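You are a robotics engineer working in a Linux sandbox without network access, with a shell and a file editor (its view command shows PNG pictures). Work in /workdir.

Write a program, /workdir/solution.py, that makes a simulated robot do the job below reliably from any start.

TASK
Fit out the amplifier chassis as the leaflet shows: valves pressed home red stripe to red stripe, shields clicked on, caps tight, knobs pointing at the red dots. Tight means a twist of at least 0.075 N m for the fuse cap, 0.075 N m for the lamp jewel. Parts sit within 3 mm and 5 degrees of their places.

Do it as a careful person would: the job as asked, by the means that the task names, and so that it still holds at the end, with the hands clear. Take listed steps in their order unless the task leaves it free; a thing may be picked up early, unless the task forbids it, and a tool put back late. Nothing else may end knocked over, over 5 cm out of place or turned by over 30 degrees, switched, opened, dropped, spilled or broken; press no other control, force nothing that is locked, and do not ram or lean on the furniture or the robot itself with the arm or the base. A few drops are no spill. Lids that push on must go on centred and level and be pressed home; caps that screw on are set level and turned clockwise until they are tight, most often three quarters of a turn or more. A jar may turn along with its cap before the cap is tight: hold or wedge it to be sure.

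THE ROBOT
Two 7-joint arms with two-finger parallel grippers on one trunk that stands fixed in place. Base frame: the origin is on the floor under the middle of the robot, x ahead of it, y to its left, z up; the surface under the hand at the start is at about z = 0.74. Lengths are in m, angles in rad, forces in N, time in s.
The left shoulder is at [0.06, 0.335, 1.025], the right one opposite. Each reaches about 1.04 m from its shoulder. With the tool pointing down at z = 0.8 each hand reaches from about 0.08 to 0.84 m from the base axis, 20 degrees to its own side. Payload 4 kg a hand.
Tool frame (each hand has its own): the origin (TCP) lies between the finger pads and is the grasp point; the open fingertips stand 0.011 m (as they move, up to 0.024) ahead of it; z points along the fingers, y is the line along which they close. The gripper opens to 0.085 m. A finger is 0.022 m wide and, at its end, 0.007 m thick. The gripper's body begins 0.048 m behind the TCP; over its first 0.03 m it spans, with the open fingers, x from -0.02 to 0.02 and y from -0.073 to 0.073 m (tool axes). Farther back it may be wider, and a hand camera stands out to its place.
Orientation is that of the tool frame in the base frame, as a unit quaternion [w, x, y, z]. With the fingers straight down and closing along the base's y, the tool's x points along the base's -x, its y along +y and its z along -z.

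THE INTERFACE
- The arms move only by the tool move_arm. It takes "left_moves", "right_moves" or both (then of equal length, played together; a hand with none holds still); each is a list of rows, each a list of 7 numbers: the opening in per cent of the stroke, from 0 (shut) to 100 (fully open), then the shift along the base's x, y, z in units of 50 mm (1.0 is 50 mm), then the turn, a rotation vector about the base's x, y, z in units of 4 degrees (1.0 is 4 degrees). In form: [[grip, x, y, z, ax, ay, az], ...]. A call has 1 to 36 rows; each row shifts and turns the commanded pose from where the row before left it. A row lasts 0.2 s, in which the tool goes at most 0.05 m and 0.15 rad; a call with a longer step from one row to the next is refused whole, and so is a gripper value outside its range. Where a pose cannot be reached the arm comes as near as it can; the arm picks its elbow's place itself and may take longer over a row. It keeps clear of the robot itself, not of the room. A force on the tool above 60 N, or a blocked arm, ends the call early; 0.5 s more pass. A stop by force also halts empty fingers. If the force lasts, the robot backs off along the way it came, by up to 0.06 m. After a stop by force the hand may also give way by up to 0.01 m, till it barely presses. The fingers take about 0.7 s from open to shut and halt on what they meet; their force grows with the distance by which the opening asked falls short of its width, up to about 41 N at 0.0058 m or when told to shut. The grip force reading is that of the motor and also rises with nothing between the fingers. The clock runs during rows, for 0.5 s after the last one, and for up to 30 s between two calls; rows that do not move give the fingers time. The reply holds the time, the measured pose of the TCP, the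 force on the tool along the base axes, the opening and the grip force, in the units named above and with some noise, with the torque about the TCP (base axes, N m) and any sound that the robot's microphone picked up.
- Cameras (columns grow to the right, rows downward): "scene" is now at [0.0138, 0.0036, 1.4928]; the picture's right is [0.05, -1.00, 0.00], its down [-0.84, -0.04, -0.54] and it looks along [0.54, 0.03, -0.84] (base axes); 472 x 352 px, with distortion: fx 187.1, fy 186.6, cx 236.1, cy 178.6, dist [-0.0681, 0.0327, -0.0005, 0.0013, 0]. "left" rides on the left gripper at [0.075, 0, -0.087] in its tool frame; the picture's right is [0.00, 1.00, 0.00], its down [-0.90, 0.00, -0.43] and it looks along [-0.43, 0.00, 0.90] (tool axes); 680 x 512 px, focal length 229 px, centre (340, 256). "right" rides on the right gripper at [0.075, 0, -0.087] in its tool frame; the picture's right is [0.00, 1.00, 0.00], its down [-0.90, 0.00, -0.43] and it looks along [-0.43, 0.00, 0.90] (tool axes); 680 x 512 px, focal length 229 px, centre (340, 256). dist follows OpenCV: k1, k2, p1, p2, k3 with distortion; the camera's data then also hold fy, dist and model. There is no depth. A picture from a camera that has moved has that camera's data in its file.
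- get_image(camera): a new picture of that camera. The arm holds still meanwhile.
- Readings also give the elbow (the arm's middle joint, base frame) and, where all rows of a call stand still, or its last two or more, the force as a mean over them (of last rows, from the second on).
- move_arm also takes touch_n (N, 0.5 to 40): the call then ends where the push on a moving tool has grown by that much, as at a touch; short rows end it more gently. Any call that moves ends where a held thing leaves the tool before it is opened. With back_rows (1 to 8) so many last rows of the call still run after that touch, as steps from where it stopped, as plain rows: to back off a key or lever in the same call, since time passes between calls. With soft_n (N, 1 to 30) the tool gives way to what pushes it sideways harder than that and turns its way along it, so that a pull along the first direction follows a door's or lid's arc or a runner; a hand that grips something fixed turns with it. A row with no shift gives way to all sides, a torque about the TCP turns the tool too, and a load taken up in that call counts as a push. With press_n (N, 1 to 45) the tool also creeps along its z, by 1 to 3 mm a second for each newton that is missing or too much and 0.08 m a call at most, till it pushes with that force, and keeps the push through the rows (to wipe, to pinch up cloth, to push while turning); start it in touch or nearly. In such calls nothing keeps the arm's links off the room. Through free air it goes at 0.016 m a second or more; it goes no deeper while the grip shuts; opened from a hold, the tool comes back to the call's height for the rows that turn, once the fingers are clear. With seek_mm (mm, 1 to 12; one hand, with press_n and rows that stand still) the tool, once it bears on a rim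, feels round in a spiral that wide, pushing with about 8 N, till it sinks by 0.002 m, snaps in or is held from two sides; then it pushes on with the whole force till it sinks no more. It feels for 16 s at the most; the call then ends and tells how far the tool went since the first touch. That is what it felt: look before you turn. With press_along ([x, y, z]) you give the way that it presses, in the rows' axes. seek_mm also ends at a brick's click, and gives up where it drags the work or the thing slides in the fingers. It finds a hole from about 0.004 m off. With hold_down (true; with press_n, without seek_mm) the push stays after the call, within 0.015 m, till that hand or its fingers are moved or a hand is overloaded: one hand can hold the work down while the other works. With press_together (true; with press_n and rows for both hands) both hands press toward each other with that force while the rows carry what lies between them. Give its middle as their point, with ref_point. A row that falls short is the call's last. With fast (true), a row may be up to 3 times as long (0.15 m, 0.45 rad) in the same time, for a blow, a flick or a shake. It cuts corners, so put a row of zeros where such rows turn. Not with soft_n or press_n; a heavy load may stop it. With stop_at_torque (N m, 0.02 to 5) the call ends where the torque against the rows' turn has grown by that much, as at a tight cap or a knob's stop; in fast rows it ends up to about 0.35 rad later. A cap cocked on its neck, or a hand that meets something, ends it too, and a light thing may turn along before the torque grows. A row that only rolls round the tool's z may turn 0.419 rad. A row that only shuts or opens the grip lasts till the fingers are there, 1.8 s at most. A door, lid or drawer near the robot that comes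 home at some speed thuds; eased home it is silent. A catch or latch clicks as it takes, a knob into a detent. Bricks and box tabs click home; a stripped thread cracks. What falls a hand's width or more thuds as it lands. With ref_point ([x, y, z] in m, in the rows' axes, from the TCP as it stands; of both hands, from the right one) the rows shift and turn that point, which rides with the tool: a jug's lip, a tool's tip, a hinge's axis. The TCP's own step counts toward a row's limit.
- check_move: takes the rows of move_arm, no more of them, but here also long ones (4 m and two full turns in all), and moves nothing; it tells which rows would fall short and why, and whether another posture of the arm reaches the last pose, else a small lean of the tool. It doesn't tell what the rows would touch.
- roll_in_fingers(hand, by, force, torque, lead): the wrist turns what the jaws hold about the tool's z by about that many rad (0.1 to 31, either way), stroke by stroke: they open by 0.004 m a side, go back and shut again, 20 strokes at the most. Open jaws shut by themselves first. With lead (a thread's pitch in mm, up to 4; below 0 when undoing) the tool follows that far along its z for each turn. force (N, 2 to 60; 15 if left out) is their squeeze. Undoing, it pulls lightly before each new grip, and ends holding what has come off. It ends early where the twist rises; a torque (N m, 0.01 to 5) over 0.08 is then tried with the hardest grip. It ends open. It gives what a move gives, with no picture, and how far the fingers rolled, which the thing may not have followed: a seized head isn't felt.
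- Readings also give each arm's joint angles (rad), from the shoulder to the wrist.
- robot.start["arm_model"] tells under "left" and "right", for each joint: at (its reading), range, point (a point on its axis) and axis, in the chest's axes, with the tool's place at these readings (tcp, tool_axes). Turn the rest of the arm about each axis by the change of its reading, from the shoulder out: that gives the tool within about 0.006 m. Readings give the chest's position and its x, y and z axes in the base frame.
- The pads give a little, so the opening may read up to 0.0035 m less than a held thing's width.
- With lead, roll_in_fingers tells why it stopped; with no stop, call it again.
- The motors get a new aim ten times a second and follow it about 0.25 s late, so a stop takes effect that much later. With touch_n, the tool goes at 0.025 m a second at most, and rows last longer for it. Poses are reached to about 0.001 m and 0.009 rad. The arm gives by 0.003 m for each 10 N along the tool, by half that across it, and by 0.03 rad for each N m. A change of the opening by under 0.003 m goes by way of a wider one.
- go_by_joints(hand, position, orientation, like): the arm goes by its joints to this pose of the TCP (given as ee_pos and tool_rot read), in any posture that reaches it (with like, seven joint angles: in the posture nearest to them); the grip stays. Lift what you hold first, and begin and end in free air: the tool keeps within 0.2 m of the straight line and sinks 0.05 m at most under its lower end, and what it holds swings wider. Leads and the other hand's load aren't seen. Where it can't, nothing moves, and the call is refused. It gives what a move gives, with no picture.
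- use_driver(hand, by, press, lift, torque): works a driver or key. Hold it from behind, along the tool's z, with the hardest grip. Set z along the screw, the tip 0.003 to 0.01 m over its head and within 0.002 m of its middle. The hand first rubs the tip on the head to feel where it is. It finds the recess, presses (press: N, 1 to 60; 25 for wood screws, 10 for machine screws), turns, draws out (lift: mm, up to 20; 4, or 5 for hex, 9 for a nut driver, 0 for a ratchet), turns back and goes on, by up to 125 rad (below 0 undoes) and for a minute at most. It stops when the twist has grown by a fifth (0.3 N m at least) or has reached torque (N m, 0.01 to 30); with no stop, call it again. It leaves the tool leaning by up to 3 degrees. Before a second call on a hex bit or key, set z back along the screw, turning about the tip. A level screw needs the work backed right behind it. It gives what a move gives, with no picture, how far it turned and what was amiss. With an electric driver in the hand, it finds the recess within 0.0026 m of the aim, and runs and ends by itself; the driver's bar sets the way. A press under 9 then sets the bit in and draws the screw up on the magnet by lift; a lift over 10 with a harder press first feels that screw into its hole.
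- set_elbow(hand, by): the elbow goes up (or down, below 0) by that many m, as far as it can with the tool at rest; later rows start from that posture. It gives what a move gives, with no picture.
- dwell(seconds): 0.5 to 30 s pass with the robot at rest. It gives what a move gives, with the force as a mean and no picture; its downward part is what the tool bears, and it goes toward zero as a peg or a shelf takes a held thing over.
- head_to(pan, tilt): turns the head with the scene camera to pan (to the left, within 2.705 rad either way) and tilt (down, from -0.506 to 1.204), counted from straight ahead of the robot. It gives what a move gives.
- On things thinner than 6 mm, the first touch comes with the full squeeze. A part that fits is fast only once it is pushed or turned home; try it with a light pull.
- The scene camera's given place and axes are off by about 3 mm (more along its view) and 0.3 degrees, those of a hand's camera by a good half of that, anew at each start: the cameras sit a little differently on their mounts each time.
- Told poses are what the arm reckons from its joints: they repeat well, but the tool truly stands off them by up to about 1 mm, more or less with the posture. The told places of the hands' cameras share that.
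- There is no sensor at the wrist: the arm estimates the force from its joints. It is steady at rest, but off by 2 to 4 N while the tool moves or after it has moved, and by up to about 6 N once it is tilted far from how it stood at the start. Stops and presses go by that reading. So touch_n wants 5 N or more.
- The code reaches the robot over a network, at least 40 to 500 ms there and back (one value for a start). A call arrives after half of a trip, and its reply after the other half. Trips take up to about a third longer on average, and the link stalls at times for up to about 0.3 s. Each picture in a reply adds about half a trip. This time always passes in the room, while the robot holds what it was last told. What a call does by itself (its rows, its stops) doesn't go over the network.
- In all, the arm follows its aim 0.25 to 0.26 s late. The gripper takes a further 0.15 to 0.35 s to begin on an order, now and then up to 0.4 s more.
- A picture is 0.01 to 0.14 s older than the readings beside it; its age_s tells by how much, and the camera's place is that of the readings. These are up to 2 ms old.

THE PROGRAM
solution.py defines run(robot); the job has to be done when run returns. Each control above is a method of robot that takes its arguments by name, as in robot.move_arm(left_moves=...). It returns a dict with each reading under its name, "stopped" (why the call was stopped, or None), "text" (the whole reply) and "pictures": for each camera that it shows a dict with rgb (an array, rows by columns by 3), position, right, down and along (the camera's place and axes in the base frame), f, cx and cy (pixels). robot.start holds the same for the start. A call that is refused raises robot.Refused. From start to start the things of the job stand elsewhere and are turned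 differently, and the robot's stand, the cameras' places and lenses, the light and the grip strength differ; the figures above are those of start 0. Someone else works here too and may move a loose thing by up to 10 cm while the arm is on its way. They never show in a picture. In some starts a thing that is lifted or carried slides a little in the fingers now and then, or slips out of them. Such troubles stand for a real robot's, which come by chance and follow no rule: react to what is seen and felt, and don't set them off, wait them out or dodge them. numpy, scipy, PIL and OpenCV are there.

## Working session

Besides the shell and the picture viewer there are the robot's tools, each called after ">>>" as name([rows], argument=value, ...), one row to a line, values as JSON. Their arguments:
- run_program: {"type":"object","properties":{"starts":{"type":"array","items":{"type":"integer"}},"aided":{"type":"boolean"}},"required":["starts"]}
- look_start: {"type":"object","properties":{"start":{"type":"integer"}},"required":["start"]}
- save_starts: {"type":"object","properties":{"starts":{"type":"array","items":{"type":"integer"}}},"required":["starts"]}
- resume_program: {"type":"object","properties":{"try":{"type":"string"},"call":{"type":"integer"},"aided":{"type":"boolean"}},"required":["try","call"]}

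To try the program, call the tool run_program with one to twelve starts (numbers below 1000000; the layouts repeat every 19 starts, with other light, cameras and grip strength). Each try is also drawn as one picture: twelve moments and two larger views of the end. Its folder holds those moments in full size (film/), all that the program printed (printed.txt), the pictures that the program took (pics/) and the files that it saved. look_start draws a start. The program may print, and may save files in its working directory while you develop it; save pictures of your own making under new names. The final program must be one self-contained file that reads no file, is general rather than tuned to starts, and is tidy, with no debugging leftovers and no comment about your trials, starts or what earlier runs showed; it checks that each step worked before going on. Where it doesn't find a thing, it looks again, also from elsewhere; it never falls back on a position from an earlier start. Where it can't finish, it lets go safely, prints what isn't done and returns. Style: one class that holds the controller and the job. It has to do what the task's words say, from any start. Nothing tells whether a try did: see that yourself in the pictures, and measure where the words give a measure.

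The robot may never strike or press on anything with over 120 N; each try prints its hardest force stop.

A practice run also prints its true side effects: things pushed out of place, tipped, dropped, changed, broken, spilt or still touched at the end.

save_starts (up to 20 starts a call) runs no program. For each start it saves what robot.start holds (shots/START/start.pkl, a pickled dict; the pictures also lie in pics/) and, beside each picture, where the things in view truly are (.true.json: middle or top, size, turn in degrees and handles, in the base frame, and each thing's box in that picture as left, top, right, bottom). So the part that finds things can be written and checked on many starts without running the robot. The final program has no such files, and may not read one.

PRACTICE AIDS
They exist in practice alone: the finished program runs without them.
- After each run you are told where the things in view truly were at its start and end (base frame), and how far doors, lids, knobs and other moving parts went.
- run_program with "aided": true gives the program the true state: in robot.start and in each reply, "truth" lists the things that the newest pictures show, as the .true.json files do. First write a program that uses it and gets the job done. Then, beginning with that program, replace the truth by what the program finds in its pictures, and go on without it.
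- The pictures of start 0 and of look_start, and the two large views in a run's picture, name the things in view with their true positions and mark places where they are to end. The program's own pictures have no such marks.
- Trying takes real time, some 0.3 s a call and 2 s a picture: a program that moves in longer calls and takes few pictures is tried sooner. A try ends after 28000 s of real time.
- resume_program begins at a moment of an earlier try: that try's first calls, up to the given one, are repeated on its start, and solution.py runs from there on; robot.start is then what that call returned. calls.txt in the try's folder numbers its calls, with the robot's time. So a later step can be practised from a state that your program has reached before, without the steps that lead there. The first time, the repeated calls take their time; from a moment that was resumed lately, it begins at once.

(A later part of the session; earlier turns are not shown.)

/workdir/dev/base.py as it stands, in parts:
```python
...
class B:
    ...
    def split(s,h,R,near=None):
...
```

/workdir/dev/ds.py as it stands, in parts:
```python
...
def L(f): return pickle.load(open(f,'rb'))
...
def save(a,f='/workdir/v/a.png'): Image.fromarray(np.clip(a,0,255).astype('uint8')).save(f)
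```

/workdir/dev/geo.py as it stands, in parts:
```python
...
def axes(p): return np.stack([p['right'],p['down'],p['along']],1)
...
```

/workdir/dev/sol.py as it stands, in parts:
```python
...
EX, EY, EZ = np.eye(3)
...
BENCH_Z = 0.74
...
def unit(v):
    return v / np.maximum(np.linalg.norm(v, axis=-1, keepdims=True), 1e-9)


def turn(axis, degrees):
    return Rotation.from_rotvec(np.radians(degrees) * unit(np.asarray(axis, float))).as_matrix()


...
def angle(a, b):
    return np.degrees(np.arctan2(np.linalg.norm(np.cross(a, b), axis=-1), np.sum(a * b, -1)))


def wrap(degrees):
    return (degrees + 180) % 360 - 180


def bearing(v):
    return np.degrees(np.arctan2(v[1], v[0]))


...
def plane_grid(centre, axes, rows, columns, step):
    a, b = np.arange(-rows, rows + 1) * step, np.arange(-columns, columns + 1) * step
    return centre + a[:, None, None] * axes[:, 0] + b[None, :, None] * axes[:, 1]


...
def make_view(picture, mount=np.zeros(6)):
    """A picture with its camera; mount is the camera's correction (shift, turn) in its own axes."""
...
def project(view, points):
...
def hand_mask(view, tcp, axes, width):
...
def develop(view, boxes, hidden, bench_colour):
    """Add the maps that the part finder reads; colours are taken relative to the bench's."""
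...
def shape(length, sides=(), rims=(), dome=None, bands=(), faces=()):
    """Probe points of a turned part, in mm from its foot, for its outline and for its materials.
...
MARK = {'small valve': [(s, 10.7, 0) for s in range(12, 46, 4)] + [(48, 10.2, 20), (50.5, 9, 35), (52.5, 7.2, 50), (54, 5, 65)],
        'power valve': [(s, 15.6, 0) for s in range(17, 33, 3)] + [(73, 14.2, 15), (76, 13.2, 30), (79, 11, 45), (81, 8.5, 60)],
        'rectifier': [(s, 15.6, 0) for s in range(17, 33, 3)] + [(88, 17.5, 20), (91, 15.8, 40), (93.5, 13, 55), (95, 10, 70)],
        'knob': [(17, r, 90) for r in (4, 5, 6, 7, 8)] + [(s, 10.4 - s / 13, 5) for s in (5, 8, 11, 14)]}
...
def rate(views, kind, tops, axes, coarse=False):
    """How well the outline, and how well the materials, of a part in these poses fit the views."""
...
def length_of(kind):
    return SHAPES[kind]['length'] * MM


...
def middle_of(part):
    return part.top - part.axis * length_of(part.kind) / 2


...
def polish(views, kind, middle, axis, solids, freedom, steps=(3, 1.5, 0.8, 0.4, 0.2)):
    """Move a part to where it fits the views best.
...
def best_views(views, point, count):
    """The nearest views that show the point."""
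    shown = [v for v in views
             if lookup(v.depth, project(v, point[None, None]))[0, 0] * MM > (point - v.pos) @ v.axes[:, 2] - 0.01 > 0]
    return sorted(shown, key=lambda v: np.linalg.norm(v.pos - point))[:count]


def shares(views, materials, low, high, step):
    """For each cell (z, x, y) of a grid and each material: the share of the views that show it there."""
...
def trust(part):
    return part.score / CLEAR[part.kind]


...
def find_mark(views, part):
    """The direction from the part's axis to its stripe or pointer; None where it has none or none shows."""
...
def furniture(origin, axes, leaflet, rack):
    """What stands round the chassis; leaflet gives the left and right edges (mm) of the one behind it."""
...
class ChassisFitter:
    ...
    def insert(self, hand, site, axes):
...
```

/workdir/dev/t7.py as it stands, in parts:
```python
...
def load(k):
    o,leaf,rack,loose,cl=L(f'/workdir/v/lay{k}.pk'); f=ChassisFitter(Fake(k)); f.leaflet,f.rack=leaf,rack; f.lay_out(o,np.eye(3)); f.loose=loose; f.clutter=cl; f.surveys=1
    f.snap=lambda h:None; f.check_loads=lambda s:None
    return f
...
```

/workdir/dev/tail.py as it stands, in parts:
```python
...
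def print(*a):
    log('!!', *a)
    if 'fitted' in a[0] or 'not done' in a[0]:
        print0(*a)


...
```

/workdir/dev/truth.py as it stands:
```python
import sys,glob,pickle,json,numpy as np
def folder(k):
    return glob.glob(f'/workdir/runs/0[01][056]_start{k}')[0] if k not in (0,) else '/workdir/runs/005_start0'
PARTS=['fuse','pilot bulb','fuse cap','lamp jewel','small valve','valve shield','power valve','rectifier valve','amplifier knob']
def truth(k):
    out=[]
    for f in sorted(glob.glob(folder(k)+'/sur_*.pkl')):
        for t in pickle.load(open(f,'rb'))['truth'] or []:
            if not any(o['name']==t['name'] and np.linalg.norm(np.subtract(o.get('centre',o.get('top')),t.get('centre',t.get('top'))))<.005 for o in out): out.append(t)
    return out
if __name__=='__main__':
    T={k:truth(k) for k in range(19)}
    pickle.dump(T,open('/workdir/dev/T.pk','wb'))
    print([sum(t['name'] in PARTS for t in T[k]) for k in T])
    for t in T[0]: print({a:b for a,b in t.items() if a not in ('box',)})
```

```bash
cd /workdir; export OMP_NUM_THREADS=1; cat dev/ds.py; python3 - <<'E'
import pickle, numpy as np, glob, sys
np.set_printoptions(precision=3, suppress=True, linewidth=200)
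s=pickle.load(open(glob.glob('shots/0/start.pkl')[0],'rb'))
for h in ('left','right'):
    m=s['arm_model'][h]
    print(h, m if not isinstance(m,dict) else {k:v for k,v in m.items() if k!='joints'})
    if isinstance(m,dict) and 'joints' in m:
        for j in m['joints']: print(j)
import re
for f in sorted(glob.glob('runs/015_start0/*.pk'), key=lambda f:int(re.findall(r'_(\d+)\.pk',f)[0]))[:90:2]:
    d=pickle.load(open(f,'rb'))
    r=d['read']
    print(f.split('/')[-1], np.array(r['left_joint angles']), np.array(r['right_joint angles']), np.array(r['right_elbow']))
E
```

```text
import sys,glob,pickle,os,time,numpy as np
sys.path.insert(0,'/workdir/dev')
from sol import *
from truth import folder
from PIL import Image
np.set_printoptions(precision=2,suppress=True,linewidth=200)
def L(f): return pickle.load(open(f,'rb'))
C=L('/workdir/dev/C.pk'); T=L('/workdir/dev/T.pk')
N={'fuse':'fuse','pilot bulb':'bulb','fuse cap':'fuse cap','lamp jewel':'jewel','small valve':'small valve','valve shield':'shield','power valve':'power valve','rectifier valve':'rectifier','amplifier knob':'knob'}
def origin(k): o=C[k]['left'][1]; return np.array([o[0],o[1],.7965])
def mount(k,h): return C[k][h][0]
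def mk(p,m,boxes,dz=0):
    v=make_view(p,m); v.pos=v.pos-EZ*dz; return develop(v,boxes,hand_mask(v,p['tcp'],p['R'],p['width']),np.array([4.9,.19,.4]))
def simple_boxes(o): return [box('chassis',(-83,-152,-56),(95,152,0),o)]
def sviews(k,boxes=None,hands=('left','right')):
    return [mk(L(f'{folder(k)}/sur_{h}{i}.pkl'),mount(k,h),boxes or simple_boxes(origin(k)),C[k][h][1][2]-.7965) for h in hands for i in range(14)]
def save(a,f='/workdir/v/a.png'): Image.fromarray(np.clip(a,0,255).astype('uint8')).save(f)
left {'at': [0.06091, 0.26494, -0.50248, 1.36956, 0.12654, 1.53903, 2.58972], 'range': [[-3.05433, 3.05433], [-2.19911, 2.19911], [-3.05433, 3.05433], [0.03491, 2.53073], [-3.05433, 3.05433], [-2.04204, 2.04204], [-3.05433, 3.05433]], 'point': [[0.06, 0.33, -0.1284], [0.0603, 0.3354, 0.0], [0.1157, 0.3384, 0.203], [0.1674, 0.3296, 0.4069], [0.3414, 0.2149, 0.401], [0.4315, 0.1592, 0.3976], [0.4313, 0.159, 0.2302]], 'axis': [[0.0, 0.0, -1.0], [0.0608, 0.9982, 0.0], [0.2614, -0.0159, 0.9651], [0.5173, 0.8465, -0.1262], [0.8507, -0.5246, -0.032], [0.5249, 0.8512, 0.0], [-0.0002, 0.0001, -1.0]], 'slides': [False, False, False, False, False, False, False], 'tcp': [0.4313, 0.159, 0.0881], 'tool_axes': [[-1.0, 0.0006, 0.0002], [0.0006, 1.0, 0.0001], [-0.0002, 0.0001, -1.0]]}
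right {'at': [0.03211, 0.3742, -0.66689, 1.44967, 0.23213, 1.39731, 2.43578], 'range': [[-3.05433, 3.05433], [-2.19911, 2.19911], [-3.05433, 3.05433], [0.03491, 2.53073], [-3.05433, 3.05433], [-2.04204, 2.04204], [-3.05433, 3.05433]], 'point': [[0.06, -0.33, -0.1284], [0.0602, -0.3354, 0.0], [0.1372, -0.3393, 0.1958], [0.2103, -0.3319, 0.3931], [0.3628, -0.194, 0.3585], [0.4422, -0.1262, 0.3402], [0.4421, -0.1262, 0.1728]], 'axis': [[0.0, 0.0, 1.0], [-0.032, 0.9995, 0.0], [-0.3654, -0.0117, -0.9308], [-0.6006, 0.7669, 0.2261], [-0.7502, -0.6383, 0.1727], [-0.6481, 0.7615, -0.0005], [-0.0002, 0.0004, 1.0]], 'slides': [False, False, False, False, False, False, False], 'tcp': [0.4421, -0.1262, 0.0307], 'tool_axes': [[-1.0, 0.0007, -0.0002], [0.0007, 1.0, -0.0004], [0.0002, -0.0004, -1.0]]}
survey_63.pk [-0.031  0.78   0.349  1.309 -0.693  1.307 -1.002] [-0.611  0.04  -0.164  1.976  0.005  1.122  2.194] [ 0.07  -0.344  1.445]
grasp_135.pk [-0.496  0.047 -0.042  1.969  0.002  1.131  2.197] [ 0.78   0.911 -0.396  1.429  0.518  1.306  1.002] [ 0.299 -0.101  1.284]
check_160.pk [-0.496  0.047 -0.042  1.969  0.002  1.131  2.197] [ 0.574  0.611  0.394  1.841 -0.929  0.848 -1.941] [ 0.268 -0.203  1.368]
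noway_233.pk [ 0.237  0.962  0.845  1.566 -0.478  1.312  1.679] [-0.204  0.031  0.257  1.984 -0.009  1.126  2.206] [ 0.074 -0.339  1.445]
survey_322.pk [ 1.26  -0.166  1.597  2.007  0.185  1.136  2.007] [ 0.632  0.867  0.648  1.227 -0.504  1.644  0.021] [ 0.325 -0.144  1.294]
noway_382.pk [ 2.244 -0.824  2.187  1.604  0.237  1.047 -1.585] [ 0.565  0.031  1.066  2.005 -0.031  1.124  2.262] [ 0.08  -0.327  1.445]
survey_399.pk [ 2.634 -0.798  1.869  1.679  0.796  1.285 -0.147] [ 0.564  0.031  1.066  2.007 -0.031  1.124  2.262] [ 0.08  -0.327  1.445]
survey_443.pk [ 1.653 -0.946  1.091  2.005  0.812  1.669  1.031] [ 1.407 -0.037  0.784  2.435  0.672  0.456  1.951] [ 0.065 -0.342  1.445]
on_466.pk [ 1.651 -0.946  1.091  2.005  0.812  1.669  1.031] [ 1.354  1.211  0.887  0.693 -0.815  1.463 -0.311] [0.152 0.055 1.168]
grasp_491.pk [ 1.651 -0.946  1.091  2.005  0.812  1.667  1.033] [ 1.574  0.866  1.009  2.051 -0.463  0.908  0.473] [ 0.067 -0.006  1.294]
check_518.pk [ 1.651 -0.944  1.093  2.005  0.812  1.667  1.033] [ 0.625  0.817  0.298  1.283 -0.37   1.499 -0.225] [ 0.313 -0.154  1.312]
grasp_538.pk [ 1.244  1.101  0.777  1.136 -0.944  1.571  0.513] [ 0.047  0.031  0.524  1.991 -0.023  1.126  2.234] [ 0.077 -0.335  1.445]
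check_565.pk [0.958 1.197 0.005 0.456 0.248 1.845 1.114] [ 0.045  0.031  0.524  1.991 -0.023  1.126  2.234] [ 0.076 -0.336  1.445]
on_583.pk [ 0.124  0.459 -0.199  2.058  0.143  0.641  1.855] [ 0.045  0.031  0.522  1.991 -0.023  1.126  2.234] [ 0.076 -0.335  1.445]
check_608.pk [ 0.239  1.059 -0.059  0.819 -0.065  1.688  1.225] [ 0.045  0.031  0.522  1.991 -0.021  1.126  2.234] [ 0.076 -0.336  1.445]
check_626.pk [ 0.428  0.405 -0.03   2.075  0.651  0.325  1.871] [ 0.045  0.031  0.522  1.991 -0.021  1.126  2.234] [ 0.076 -0.335  1.445]
on_644.pk [-0.159  0.476 -0.389  2.068  0.286  0.653  2.023] [ 0.045  0.031  0.522  1.991 -0.021  1.126  2.234] [ 0.076 -0.335  1.445]
grasp_671.pk [-0.089  0.777 -0.473  1.545  0.414  0.92   2.056] [ 0.044  0.031  0.52   1.991 -0.021  1.126  2.234] [ 0.076 -0.336  1.445]
check_697.pk [ 0.353  0.515  0.129  1.878 -0.719  0.784 -0.997] [ 0.044  0.031  0.52   1.991 -0.021  1.126  2.234] [ 0.076 -0.336  1.445]
check_706.pk [ 0.859  0.71   0.127  1.468  0.239  1.283 -0.571] [ 0.044  0.031  0.52   1.991 -0.021  1.126  2.234] [ 0.076 -0.335  1.445]
check_734.pk [-0.11   0.485 -0.38   2.032 -0.452  0.604  0.564] [ 0.042  0.031  0.52   1.991 -0.021  1.126  2.234] [ 0.076 -0.336  1.445]
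check_754.pk [ 0.696  0.761 -0.112  1.382  0.387  1.346  0.312] [ 0.042  0.031  0.52   1.991 -0.021  1.126  2.234] [ 0.076 -0.336  1.445]
check_763.pk [ 0.183  0.476 -0.176  1.943 -0.559  0.658 -0.218] [ 0.042  0.03   0.518  1.991 -0.021  1.126  2.234] [ 0.076 -0.336  1.445]
check_788.pk [ 0.464  0.63   0.316  1.618 -0.77   0.969 -1.861] [ 0.042  0.031  0.518  1.991 -0.023  1.126  2.234] [ 0.077 -0.335  1.445]
check_797.pk [ 1.018  0.82   0.286  1.326  0.099  1.33  -1.372] [ 0.042  0.031  0.518  1.991 -0.021  1.126  2.232] [ 0.076 -0.336  1.445]
check_825.pk [ 0.094  1.037 -0.393  0.897  0.183  1.667  0.942] [ 0.042  0.03   0.518  1.991 -0.021  1.126  2.232] [ 0.076 -0.336  1.445]
on_845.pk [-0.885  0.061 -0.456  1.965  0.03   1.124  2.161] [ 0.634  0.956  0.97   1.407 -0.808  1.203 -0.965] [ 0.344 -0.132  1.263]
grasp_869.pk [-0.885  0.061 -0.454  1.965  0.03   1.124  2.161] [ 0.248  0.981  0.726  1.304 -1.045  1.358 -0.798] [ 0.403 -0.25   1.255]
check_896.pk [-0.883  0.059 -0.454  1.965  0.03   1.122  2.161] [ 0.604  1.012  0.297  0.846 -0.419  1.721  0.513] [ 0.358 -0.132  1.246]
on_913.pk [-0.883  0.061 -0.454  1.965  0.03   1.124  2.161] [ 0.127  0.784  0.145  1.391 -0.12   0.974  1.618] [ 0.356 -0.298  1.322]
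grasp_940.pk [ 0.178  0.831 -0.148  1.354  0.579  1.164  1.169] [ 0.117  0.03   0.586  1.991 -0.014  1.126  2.224] [ 0.077 -0.334  1.445]
check_967.pk [ 0.754  0.902 -0.534  1.159  0.918  1.105  2.555] [ 0.117  0.03   0.586  1.993 -0.014  1.126  2.222] [ 0.077 -0.335  1.445]
on_986.pk [ 0.693  0.703  0.737  1.686 -0.552  0.972 -1.847] [ 0.117  0.03   0.586  1.993 -0.014  1.126  2.222] [ 0.077 -0.335  1.445]
grasp_1014.pk [-0.297  0.03   0.161  1.984 -0.005  1.122  2.21 ] [0.812 0.48  0.188 1.796 0.342 0.546 2.395] [ 0.198 -0.192  1.398]
check_1032.pk [-0.297  0.03   0.161  1.986 -0.005  1.122  2.21 ] [ 0.831  1.093  0.414  0.627 -0.009  1.712  1.541] [ 0.317 -0.057  1.216]
grasp_1052.pk [-0.073  0.593 -0.843  2.466  1.794  0.686  2.581] [ 0.314  0.03   0.798  2.    -0.019  1.122  2.238] [ 0.078 -0.332  1.445]
check_1078.pk [ 0.993  0.593 -0.014  1.791  0.677  0.623 -0.326] [ 0.314  0.03   0.798  2.    -0.019  1.122  2.238] [ 0.078 -0.332  1.445]
grasp_1089.pk [-0.33   0.035  0.133  1.984 -0.009  1.124  2.213] [ 0.379  1.072  0.583  0.789 -0.501  1.826  1.775] [ 0.407 -0.199  1.223]
grasp_1120.pk [ 1.173  0.934 -0.068  1.293  0.632  0.855  1.696] [ 1.574 -0.038  2.049  2.005  0.038  1.119  2.203] [ 0.075 -0.341  1.445]
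check_1146.pk [ 1.107  0.787  0.482  1.604 -0.002  1.103 -0.11 ] [ 1.573 -0.038  2.046  2.005  0.038  1.119  2.203] [ 0.075 -0.341  1.445]
check_1155.pk [ 0.663  0.393  0.436  2.208 -0.995  0.717 -0.421] [ 1.571 -0.038  2.046  2.005  0.038  1.119  2.203] [ 0.075 -0.341  1.445]
check_1182.pk [ 0.557  0.787  0.309  1.396 -0.346  1.429 -0.068] [ 1.571 -0.04   2.044  2.005  0.038  1.119  2.201] [ 0.075 -0.341  1.445]
on_1200.pk [ 1.07   1.136  0.188  0.745 -0.182  1.269  0.286] [ 1.569 -0.038  2.042  2.005  0.038  1.119  2.201] [ 0.075 -0.341  1.445]
check_1225.pk [ 1.279  0.808  0.595  1.573 -0.12   1.185 -0.759] [ 1.567 -0.04   2.04   2.005  0.038  1.119  2.201] [ 0.075 -0.341  1.445]
check_1243.pk [ 0.695  0.855  0.435  1.29  -0.461  1.497 -0.459] [ 1.566 -0.038  2.039  2.005  0.038  1.119  2.201] [ 0.075 -0.341  1.445]
```

```bash
cd /workdir; export OMP_NUM_THREADS=1; python3 - <<'E'
import pickle,glob,sys
sys.path.insert(0,'dev')
from sol import *
p=pickle.load(open('runs/015_start0/p599.pkl','rb'))
print({k:(v if k not in('rgb','truth','other') else '..') for k,v in p.items()})
print(len(p['truth'])); 
for t in p['truth'][:4]: print(t)
for r in (0,4,5): print(len(glob.glob(f'runs/015_start{r}/p*.pkl')))
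E
cat dev/vw.py; ls runs/015_start0/p59*.pkl runs/015_start0/p60*.pkl runs/015_start0/p58*.pkl
```

```text
{'position': array([0.4116, 0.124 , 0.9484]), 'right': array([-0.0683,  0.9972, -0.0303]), 'down': array([0.6319, 0.0668, 0.7722]), 'along': array([ 0.772 ,  0.0336, -0.6347]), 'f': 228.9, 'cx': 340.0, 'cy': 256.0, 'age_s': 0.092, 'rgb': '..', 'hand': 'left', 'pose': (array([0.5169    , 0.1296    , 0.90048662]), array([[-9.03001260e-01, -6.87366323e-02,  4.24103761e-01],
       [-7.56865606e-02,  9.97131553e-01,  4.58391008e-04],
       [-4.22918750e-01, -3.16850273e-02, -9.05613488e-01]])), 'width': 0.0852, 'mount': array([-0.00123894,  0.00102318,  0.00070443,  0.0005412 , -0.00115087,
        0.00238636]), 'offset': array([0.00000000e+00, 0.00000000e+00, 1.33802313e-05]), 'truth': '..', 'other': '..', 'bench': array([4.7187266 , 0.18822622, 0.39627743], dtype=float32), 'held': None}
16
{'name': 'fuse', 'centre': [0.457, -0.122, 0.812], 'size': [0.006, 0.006, 0.032], 'yaw': -127.0, 'tilt': 0, 'foot_top_z': [0.796, 0.828]}
{'name': 'fuse cap', 'centre': [0.457, -0.122, 0.823], 'size': [0.018, 0.018, 0.018], 'yaw': -135.0, 'tilt': 0, 'foot_top_z': [0.814, 0.832]}
{'name': 'lamp jewel', 'centre': [0.457, -0.072, 0.818], 'size': [0.021, 0.021, 0.022], 'yaw': 23.0, 'tilt': 0, 'foot_top_z': [0.807, 0.829]}
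{'name': 'small valve', 'centre': [0.47, 0.223, 0.782], 'size': [0.021, 0.021, 0.058], 'yaw': -131.0, 'tilt': 0, 'foot_top_z': [0.753, 0.811]}
341
157
381
import sys,pickle,numpy as np
from PIL import Image
def load(f):
    if f.endswith('.pkl'): return Image.fromarray(pickle.load(open(f,'rb'))['rgb'])
    return Image.open(f).convert('RGB')
if __name__=='__main__':
    # vw.py out scale crop(l,t,r,b|-) rot cols files...
    out,sc,crop,rot,cols=sys.argv[1:6]; sc=float(sc); cols=int(cols)
    ims=[]
    for f in sys.argv[6:]:
        im=load(f)
        if crop!='-': im=im.crop(tuple(map(int,crop.split(','))))
        im=im.rotate(int(rot),expand=True)
        ims.append(im.resize((int(im.width*sc),int(im.height*sc)),Image.BICUBIC))
    w=max(i.width for i in ims); h=max(i.height for i in ims)
    W=Image.new('RGB',(w*cols,h*((len(ims)+cols-1)//cols)))
    for j,im in enumerate(ims): W.paste(im,((j%cols)*w,(j//cols)*h))
    W.save(out)
runs/015_start0/p586.pkl
runs/015_start0/p592.pkl
runs/015_start0/p596.pkl
runs/015_start0/p599.pkl
runs/015_start0/p60.pkl
runs/015_start0/p602.pkl
runs/015_start0/p605.pkl
runs/015_start0/p608.pkl
```

```bash
cd /workdir; export OMP_NUM_THREADS=1; cat > dev/pz.py <<'E'
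"""helpers on job pictures"""
from ds import *
import re
def num(f): return int(re.findall(r'(\d+)\.pkl?$',f)[0])
def pics(run): return sorted(glob.glob(f'/workdir/runs/{run}/p[0-9]*.pkl'),key=num)
def rawview(p):
    v=make_view(p,p['mount']); v.pos=v.pos-p['offset']; return v
def dview(p,boxes):
    v=rawview(p); return develop(v,boxes+p['other'],hand_mask(v,*p['pose'],p['width']),p['bench'])
def crop(v,point,half=0.03,size=240,up=EZ):
    """virtual camera looking at point"""
    z=unit(point-v.pos); x=unit(np.cross(z,up)); y=np.cross(z,x)
    g=plane_grid(point,np.stack([y,x],1),size//2,size//2,half*2/size)
    return cv2.remap(v.rgb,np.float32(project(v,g)),None,cv2.INTER_CUBIC)
def sheet(ims,cols,f='/workdir/v/a.png',labels=None):
    h,w=ims[0].shape[:2]; rows=(len(ims)+cols-1)//cols
    W=np.zeros((rows*h,cols*w,3),np.uint8)
    for i,im in enumerate(ims):
        im=np.ascontiguousarray(im)
        if labels: cv2.putText(im,labels[i],(2,12),cv2.FONT_HERSHEY_SIMPLEX,0.4,(255,255,0),1)
        W[i//cols*h:(i//cols+1)*h,i%cols*w:(i%cols+1)*w]=im
    save(W,f)
E
cd dev; python3 - <<'E'
from pz import *
ims=[];lab=[]
for run,calls,pt in (('015_start0',[586,592,596,599,602,605,608,612],(0.515,0.125,.835)),('015_start0',[763,760,757,754,751,747,816,813],(0.515,0.08,.835)),('015_start5',[1144,1141,1137,1153,1150,1147,1171,1168],(0.515,-0.068,.845))):
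    for c in calls:
        f=f'../runs/{run}/p{c}.pkl'
        if not os.path.exists(f): continue
        p=L(f); v=rawview(p)
        P=np.array(pt)
        if run=='015_start5': P=P+[T[5][0]['centre'][0]*0+L('../runs/015_start5/check_1144.pk')['origin'][0]-0.515,L('../runs/015_start5/check_1144.pk')['origin'][1],0]
        ims.append(crop(v,P,0.035 if run=='015_start0' else 0.05)); d=v.pos-P; lab.append(f'{c} d{np.linalg.norm(d)*1000:.0f} el{90-angle(d,EZ):.0f} az{bearing(d):.0f}')
sheet(ims,6,labels=lab)
E
```

```text
(no output)
```

View /workdir/v/a.png

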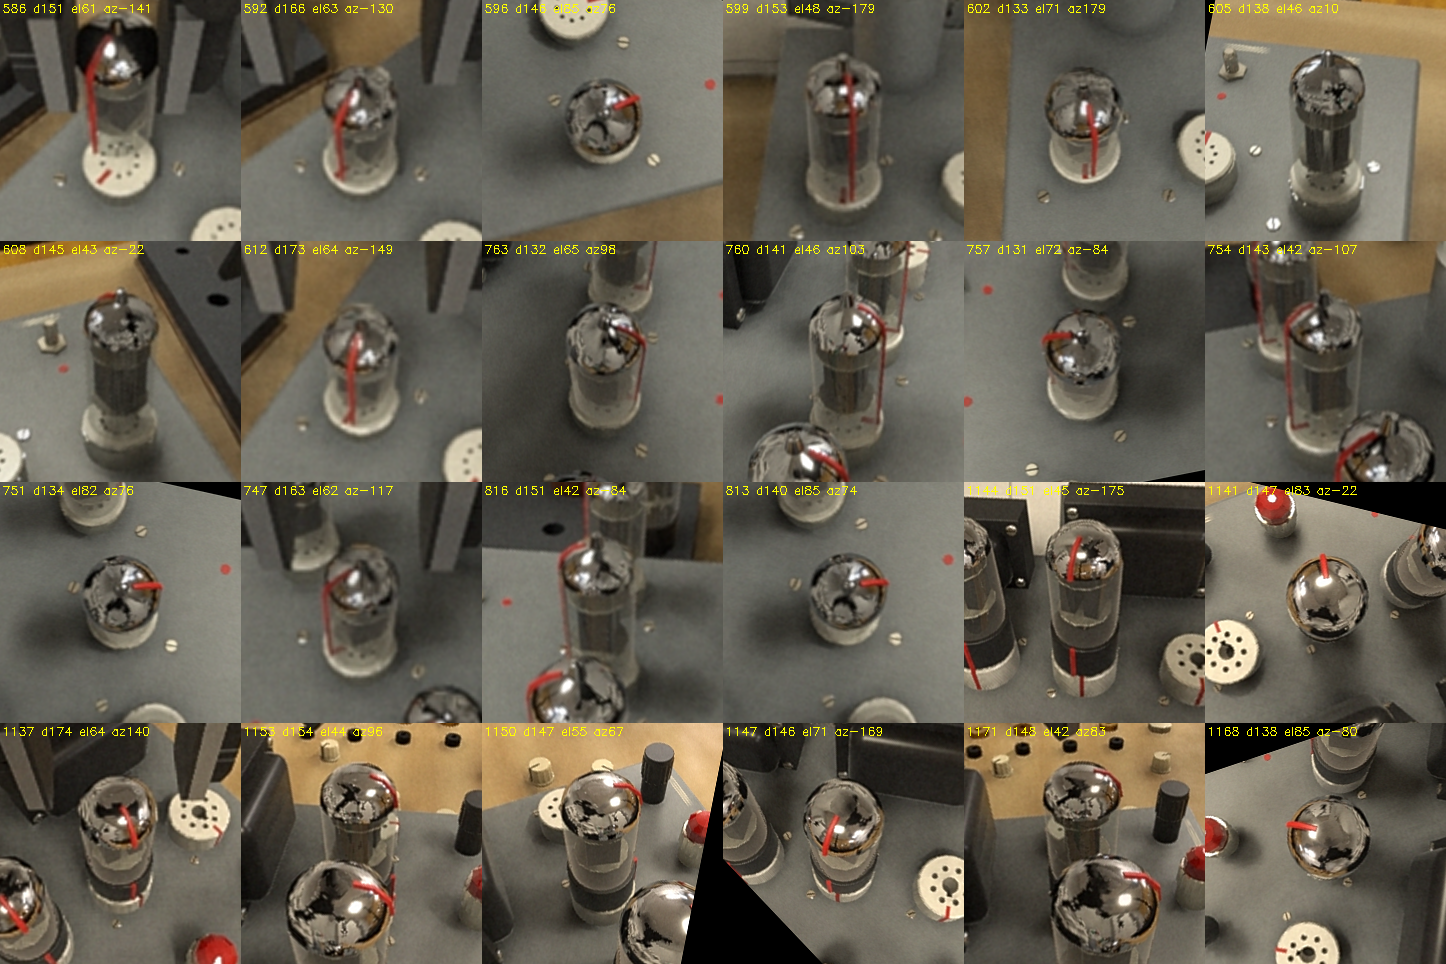

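```bash
cd /workdir/dev; export OMP_NUM_THREADS=1; cat > m1.py <<'E'
from pz import *
# collect per-view samples of upright marked parts: cached developed views cropped
out=[]
for run in ('015_start0','015_start4','015_start5'):
    st=L(sorted(glob.glob(f'../runs/{run}/survey_*.pk'),key=num)[1]); boxes=st['boxes']
    for f in pics(run):
        if num(f)<130: continue
        p=L(f); v=None
        for t in p['truth'] or []:
            kind=N.get(t['name'])
            if kind not in MARK or t['tilt']>3: continue
            c=np.array(t['centre']); top=c+EZ*length_of(kind)/2
            r=rawview(p); d=r.pos-top
            px=project(r,top)
            if np.linalg.norm(d)>0.19 or not(30<px[0]<650 and 30<px[1]<480) or (top-r.pos)@r.axes[:,2]<0: continue
            if v is None: v=dview(p,boxes)
            if not best_views([v],top,1): continue
            if kind=='small valve' and any(u['name']=='valve shield' and np.linalg.norm(np.array(u['centre'])-c)<0.02 for u in p['truth']): continue
            yaw=t['yaw']+(90 if kind=='knob' else -90)
            fit=polish([v],kind,c,EZ,None,'slide',(0.8,0.4,0.2,0.1))
            m=find_mark([v],fit)
            out.append(dict(run=run,n=num(f),kind=kind,c=c,yaw=yaw,d=np.linalg.norm(d),el=90-angle(d,EZ),az=wrap(bearing(d)-yaw),tr=trust(fit),off=(middle_of(fit)-c)*1000,
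               err=None if m is None else wrap(bearing(m)-yaw),held=p['held'] is not None and np.linalg.norm(p['pose'][0]-top)<0.03))
pickle.dump(out,open('../v/m1.pk','wb'))
E
cat > m1b.py <<'E'
from pz import *
out=L('../v/m1.pk')
for kind in MARK:
    print(kind)
    for e0,e1 in ((0,50),(50,70),(70,90)):
        s=''
        for a0,a1 in ((0,30),(30,60),(60,100),(100,140),(140,181)):
            S=[o for o in out if o['kind']==kind and e0<=o['el']<e1 and a0<=abs(o['az'])<a1 and o['tr']>0.5]
            E=np.array([o['err']*np.sign(o['az']) for o in S if o['err'] is not None])
            s+=f' | {len(E):3d}/{len(S):3d} '+(f'med {np.median(E):5.1f} mad {np.median(abs(E-np.median(E)))*1.48:4.1f} p90 {np.percentile(abs(E),90):5.1f}' if len(E) else ' '*28)
        print('  el',e0,s)
E
time python3 m1.py; python3 m1b.py
```

```text
small valve
  el 0  |  28/ 28 med   0.4 mad  0.9 p90   2.1 |  31/ 31 med  -0.3 mad  1.5 p90   3.3 |  41/ 58 med  -5.8 mad  4.8 p90  14.2 |  11/ 16 med  -4.1 mad  8.9 p90  21.8 |   8/ 23 med   3.7 mad  4.4 p90   7.7
  el 50  |  19/ 19 med   0.1 mad  1.1 p90   4.1 |  15/ 15 med  -1.8 mad  1.7 p90   5.7 |  44/ 45 med  -1.2 mad  5.7 p90   8.7 |  10/ 13 med  -2.0 mad  8.7 p90  10.7 |  23/ 30 med   0.8 mad  2.3 p90   3.4
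  el 70  |   7/  7 med   0.3 mad  1.8 p90   6.8 |  10/ 10 med   0.7 mad  1.8 p90   7.3 |  12/ 12 med  -1.0 mad  6.6 p90   8.8 |  13/ 13 med   1.2 mad  2.2 p90   5.8 |   9/  9 med  -0.4 mad  3.0 p90   5.3
power valve
  el 0  |  19/ 19 med   0.3 mad  1.8 p90   3.0 |  10/ 10 med  -1.0 mad  3.3 p90   4.1 |  19/ 24 med   0.0 mad  2.1 p90  12.6 |   8/ 13 med   2.9 mad  7.7 p90   9.3 |   4/ 12 med   3.3 mad  3.5 p90   5.8
  el 50  |  10/ 10 med   0.4 mad  0.5 p90   2.4 |  11/ 11 med   1.9 mad  1.4 p90   3.2 |  21/ 21 med   1.9 mad  3.5 p90   6.7 |  18/ 18 med   2.2 mad  1.8 p90   4.7 |   6/  6 med   0.7 mad  3.9 p90   3.6
  el 70  |   3/  3 med   0.6 mad  4.7 p90   5.6 |   2/  2 med   6.8 mad  0.7 p90   7.2 |   8/  8 med   1.1 mad  2.0 p90   5.1 |  14/ 14 med  -0.1 mad  2.4 p90   5.5 |   9/  9 med   0.7 mad  1.9 p90   5.3
rectifier
  el 0  |   7/  7 med   0.0 mad  1.5 p90   1.6 |   2/  2 med  -2.5 mad  0.8 p90   2.9 |  12/ 13 med  -5.8 mad  1.6 p90   7.3 |   1/  4 med  -2.9 mad  0.0 p90   2.9 |   1/  2 med   0.4 mad  0.0 p90   0.4
  el 50  |   3/  3 med  -0.8 mad  1.8 p90   4.4 |   2/  2 med  -4.3 mad  0.9 p90   4.7 |   4/  4 med  -4.4 mad  0.9 p90   6.0 |   2/  2 med -11.9 mad  1.7 p90  12.9 |   4/  4 med   1.9 mad  1.4 p90   2.8
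  el 70  |   2/  2 med  -0.5 mad  0.3 p90   0.6 |   0/  0                              |   0/  0                              |  12/ 12 med  -3.2 mad  5.8 p90   7.4 |   2/  2 med  -0.2 mad  0.4 p90   0.4
knob
  el 0  |  11/ 11 med   0.0 mad  2.5 p90   4.4 |   6/  6 med  -0.5 mad  1.7 p90   2.9 |  20/ 20 med  -0.7 mad  3.8 p90   4.4 |  13/ 13 med   2.8 mad  3.5 p90   5.2 |  11/ 11 med   1.0 mad  3.3 p90   5.2
  el 50  |  26/ 26 med  -0.1 mad  2.2 p90   2.5 |  17/ 17 med   0.6 mad  2.8 p90   4.6 |  16/ 16 med   0.1 mad  2.4 p90   4.6 |  19/ 19 med   2.1 mad  1.7 p90   3.8 |  12/ 12 med  -0.7 mad  3.1 p90   4.2
  el 70  |   5/  5 med  -0.2 mad  1.0 p90   4.7 |   1/  1 med   2.1 mad  0.0 p90   2.1 |   6/  6 med   0.8 mad  3.8 p90   5.2 |   7/  7 med  -0.1 mad  6.2 p90   4.7 |  20/ 20 med  -0.7 mad  5.0 p90   4.8
real	0m52.825s
user	0m40.131s
sys	0m8.664s
```

```bash
cd /workdir/dev; export OMP_NUM_THREADS=1; python3 - <<'E'
from pz import *
out=L('../v/m1.pk')
S=sorted([o for o in out if o['kind']=='knob' and o['err'] is not None and o['tr']>0.5],key=lambda o:-abs(o['err']))[:40:2]+[o for o in out if o['kind']=='knob' and o['held']][:8]
ims=[];lab=[]
for o in S:
    p=L(f"../runs/{o['run']}/p{o['n']}.pkl"); v=rawview(p)
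    top=o['c']+o['off']/1000+EZ*0.0085
    H=0.018;SZ=200
    im=crop(v,top,H,SZ).copy()
    z=unit(top-v.pos); x=unit(np.cross(z,EZ)); y=np.cross(z,x); D=np.linalg.norm(top-v.pos)
    def px(P):
        q=P-v.pos; q=q*(D/(q@z)); return int(round(SZ/2+(q@x)/H*SZ/2)),int(round(SZ/2+(q@y)/H*SZ/2))
    for a in range(0,360,20):
        cv2.circle(im,px(top+0.009*turn(EZ,a)@EX),1,(0,255,0),-1)
        cv2.circle(im,px(top-0.017*EZ+0.0108*turn(EZ,a)@EX),1,(0,0,255),-1)
    for r in (0,0.002,0.0105): cv2.circle(im,px(top+r*turn(EZ,o['yaw'])@EX),1,(255,0,0),-1)
    ims.append(im); lab.append(f"{o['run'][-1]}:{o['n']} e{o['err']:.1f} d{o['d']*1000:.0f} el{o['el']:.0f}")
sheet(ims,7,labels=lab)
E
```

```text
(no output)
```

View /workdir/v/a.png

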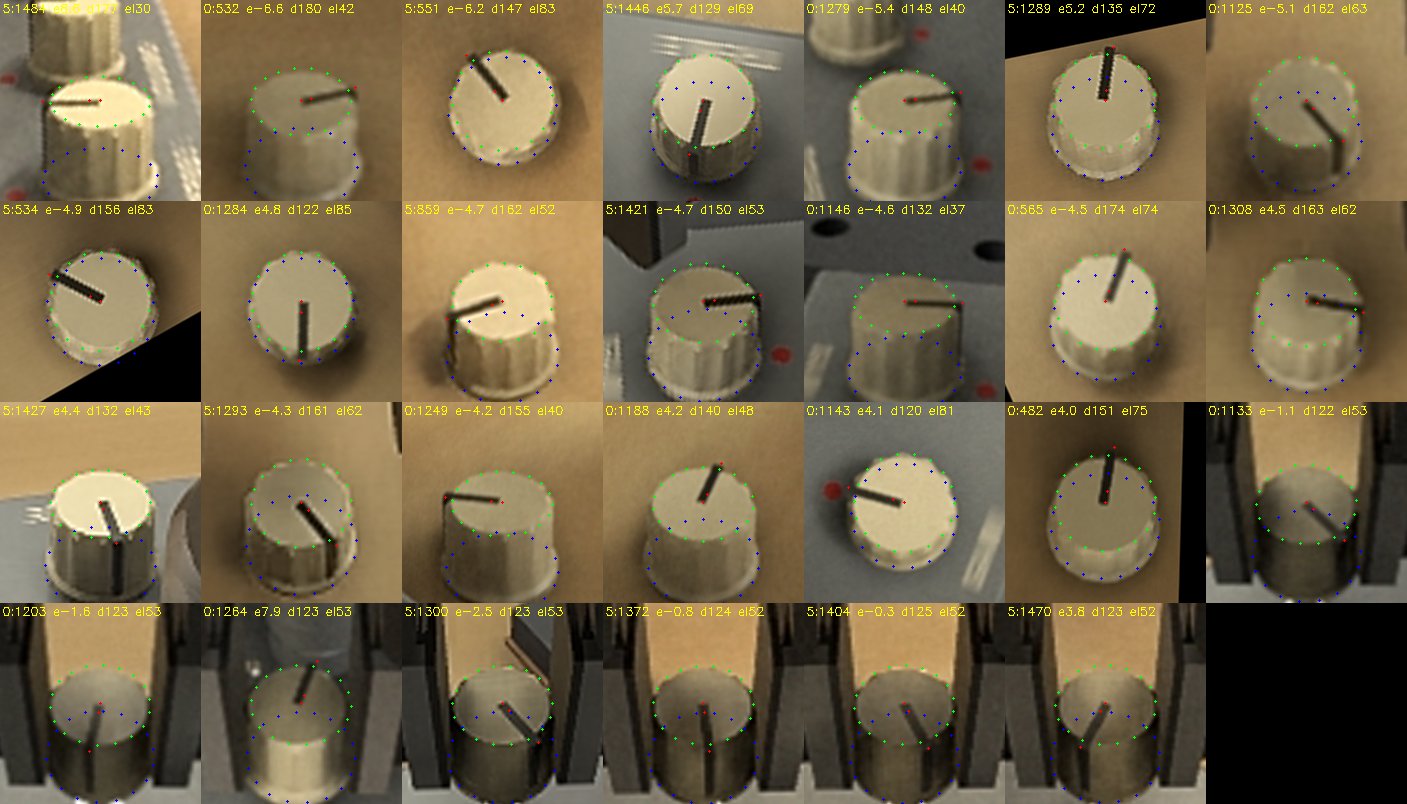

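```bash
cd /workdir/dev; export OMP_NUM_THREADS=1; python3 - <<'E'
from pz import *
ims=[];lab=[]
for run in ('015_start0','015_start4'):
    st=L(sorted(glob.glob(f'../runs/{run}/survey_*.pk'),key=num)[1]); boxes=st['boxes']
    k=0
    for f in pics(run):
        p=L(f)
        for t in p['truth'] or []:
            if t['name']!='fuse' or t['centre'][2]>0.77 or t['tilt']>3: continue
            c=np.array(t['centre']); r=rawview(p); d=r.pos-c; px=project(r,c)
            if np.linalg.norm(d)>(0.3 if num(f)<65 else 0.2) or not(10<px[0]<670 and 10<px[1]<500) or k>=20: continue
            v=dview(p,boxes)
            if not best_views([v],c+0.012*EZ,1): continue
            fit=polish([v],'fuse',c,EZ,None,'slide',(0.8,0.4,0.2))
            o,m=rate([v],'fuse',fit.top[None],fit.axis[None])
            ims.append(crop(r,c+0.008*EZ,0.02,170)); lab.append(f"{num(f)} d{np.linalg.norm(d)*1000:.0f} el{90-angle(d,EZ):.0f} {o[0]:.2f} {m[0]:.2f}"); k+=1
sheet(ims,8,labels=lab)
E
```

```text
(no output)
```

View /workdir/v/a.png

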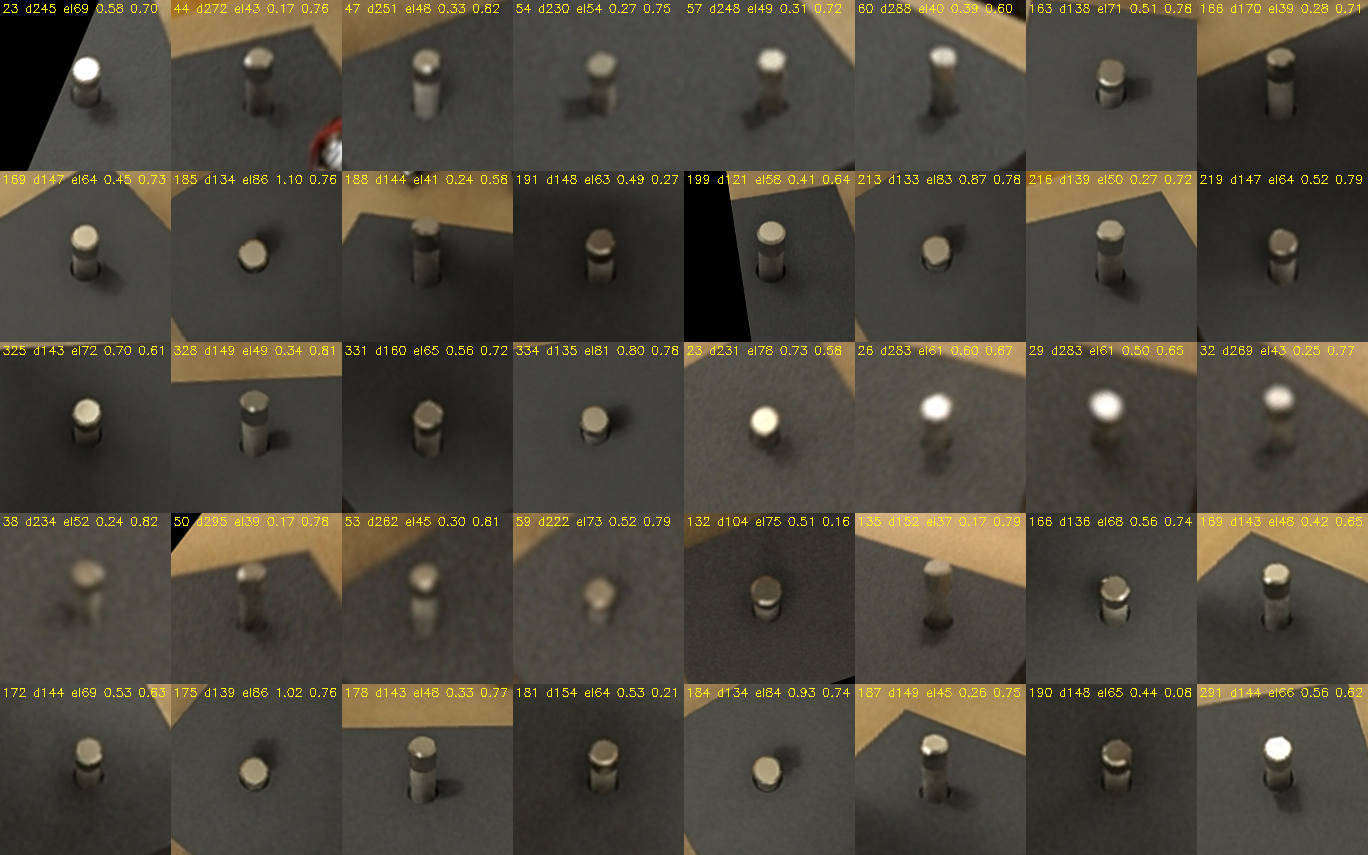

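```bash
cd /workdir/dev; export OMP_NUM_THREADS=1; grep -h "survey [lr]" ../runs/015_start*/log.txt | cut -c1-100; python3 - <<'E'
from pz import *
run='015_start0'
st=L(f'../runs/{run}/survey_125.pk'); o=st['origin']; boxes=furniture(o,st['axes'],st['leaflet'],None)
ims=[]
for a,b in ((21,63),(84,125)):
    views=[dview(L(f),boxes) for f in pics(run) if a<=num(f)<=b]
    step=0.002
    low = np.array([o[0] - 0.32, o[1] - 0.5, BENCH_Z + 0.02])
    share, am = shares(views, ['rack', 'bench'], low, low + [0.66, 1.0, 0], step)
    ims.append(np.dstack([share[0,...,0]*255,share[0,...,1]*255,am[0]*20]))
save(np.concatenate(ims,1))
E
```

```text
82#63 survey left 14 [np.int64(214), -320] [-70 252 -46]
167#125 survey right 14 [np.int64(214), np.int64(-206)] [-44 -50 -46]
389#278 survey left 14 [np.int64(214), np.int64(-206)] [-70 252 -46]
449#322 survey right 14 [np.int64(214), np.int64(-206)] [-44 -54 -46]
556#399 survey left 11 [np.int64(214), np.int64(-206)] [-70 252 -46]
615#443 survey right 14 [np.int64(214), np.int64(-206)] [-70 252 -46]
81#62 survey left 14 [np.int64(214), -320] [-26 248 -46]
162#124 survey right 14 [np.int64(214), np.int64(-206)] [-44 -52 -46]
348#244 survey left 14 [np.int64(216), np.int64(-206)] [-26 248 -46]
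401#288 survey right 14 [np.int64(216), np.int64(-206)] [-44 -52 -46]
506#360 survey left 13 [np.int64(214), np.int64(-206)] [-26 248 -46]
562#404 survey right 14 [np.int64(214), np.int64(-206)] [-44 -54 -46]
652#473 survey left 12 [np.int64(214), np.int64(-206)] [-26 248 -46]
704#516 survey right 13 [np.int64(214), np.int64(-206)] [-44 -54 -46]
74#62 survey left 14 [np.int64(214), -320] [-36 232 -46]
154#124 survey right 14 [np.int64(214), np.int64(-206)] [-46 -50 -46]
382#293 survey left 14 [np.int64(214), np.int64(-206)] [-36 232 -46]
438#337 survey right 14 [np.int64(214), np.int64(-206)] [-46 -46 -46]
588#451 survey left 14 [np.int64(214), np.int64(-206)] [-36 232 -46]
647#495 survey right 14 [np.int64(214), np.int64(-206)] [-44 -50 -46]
```

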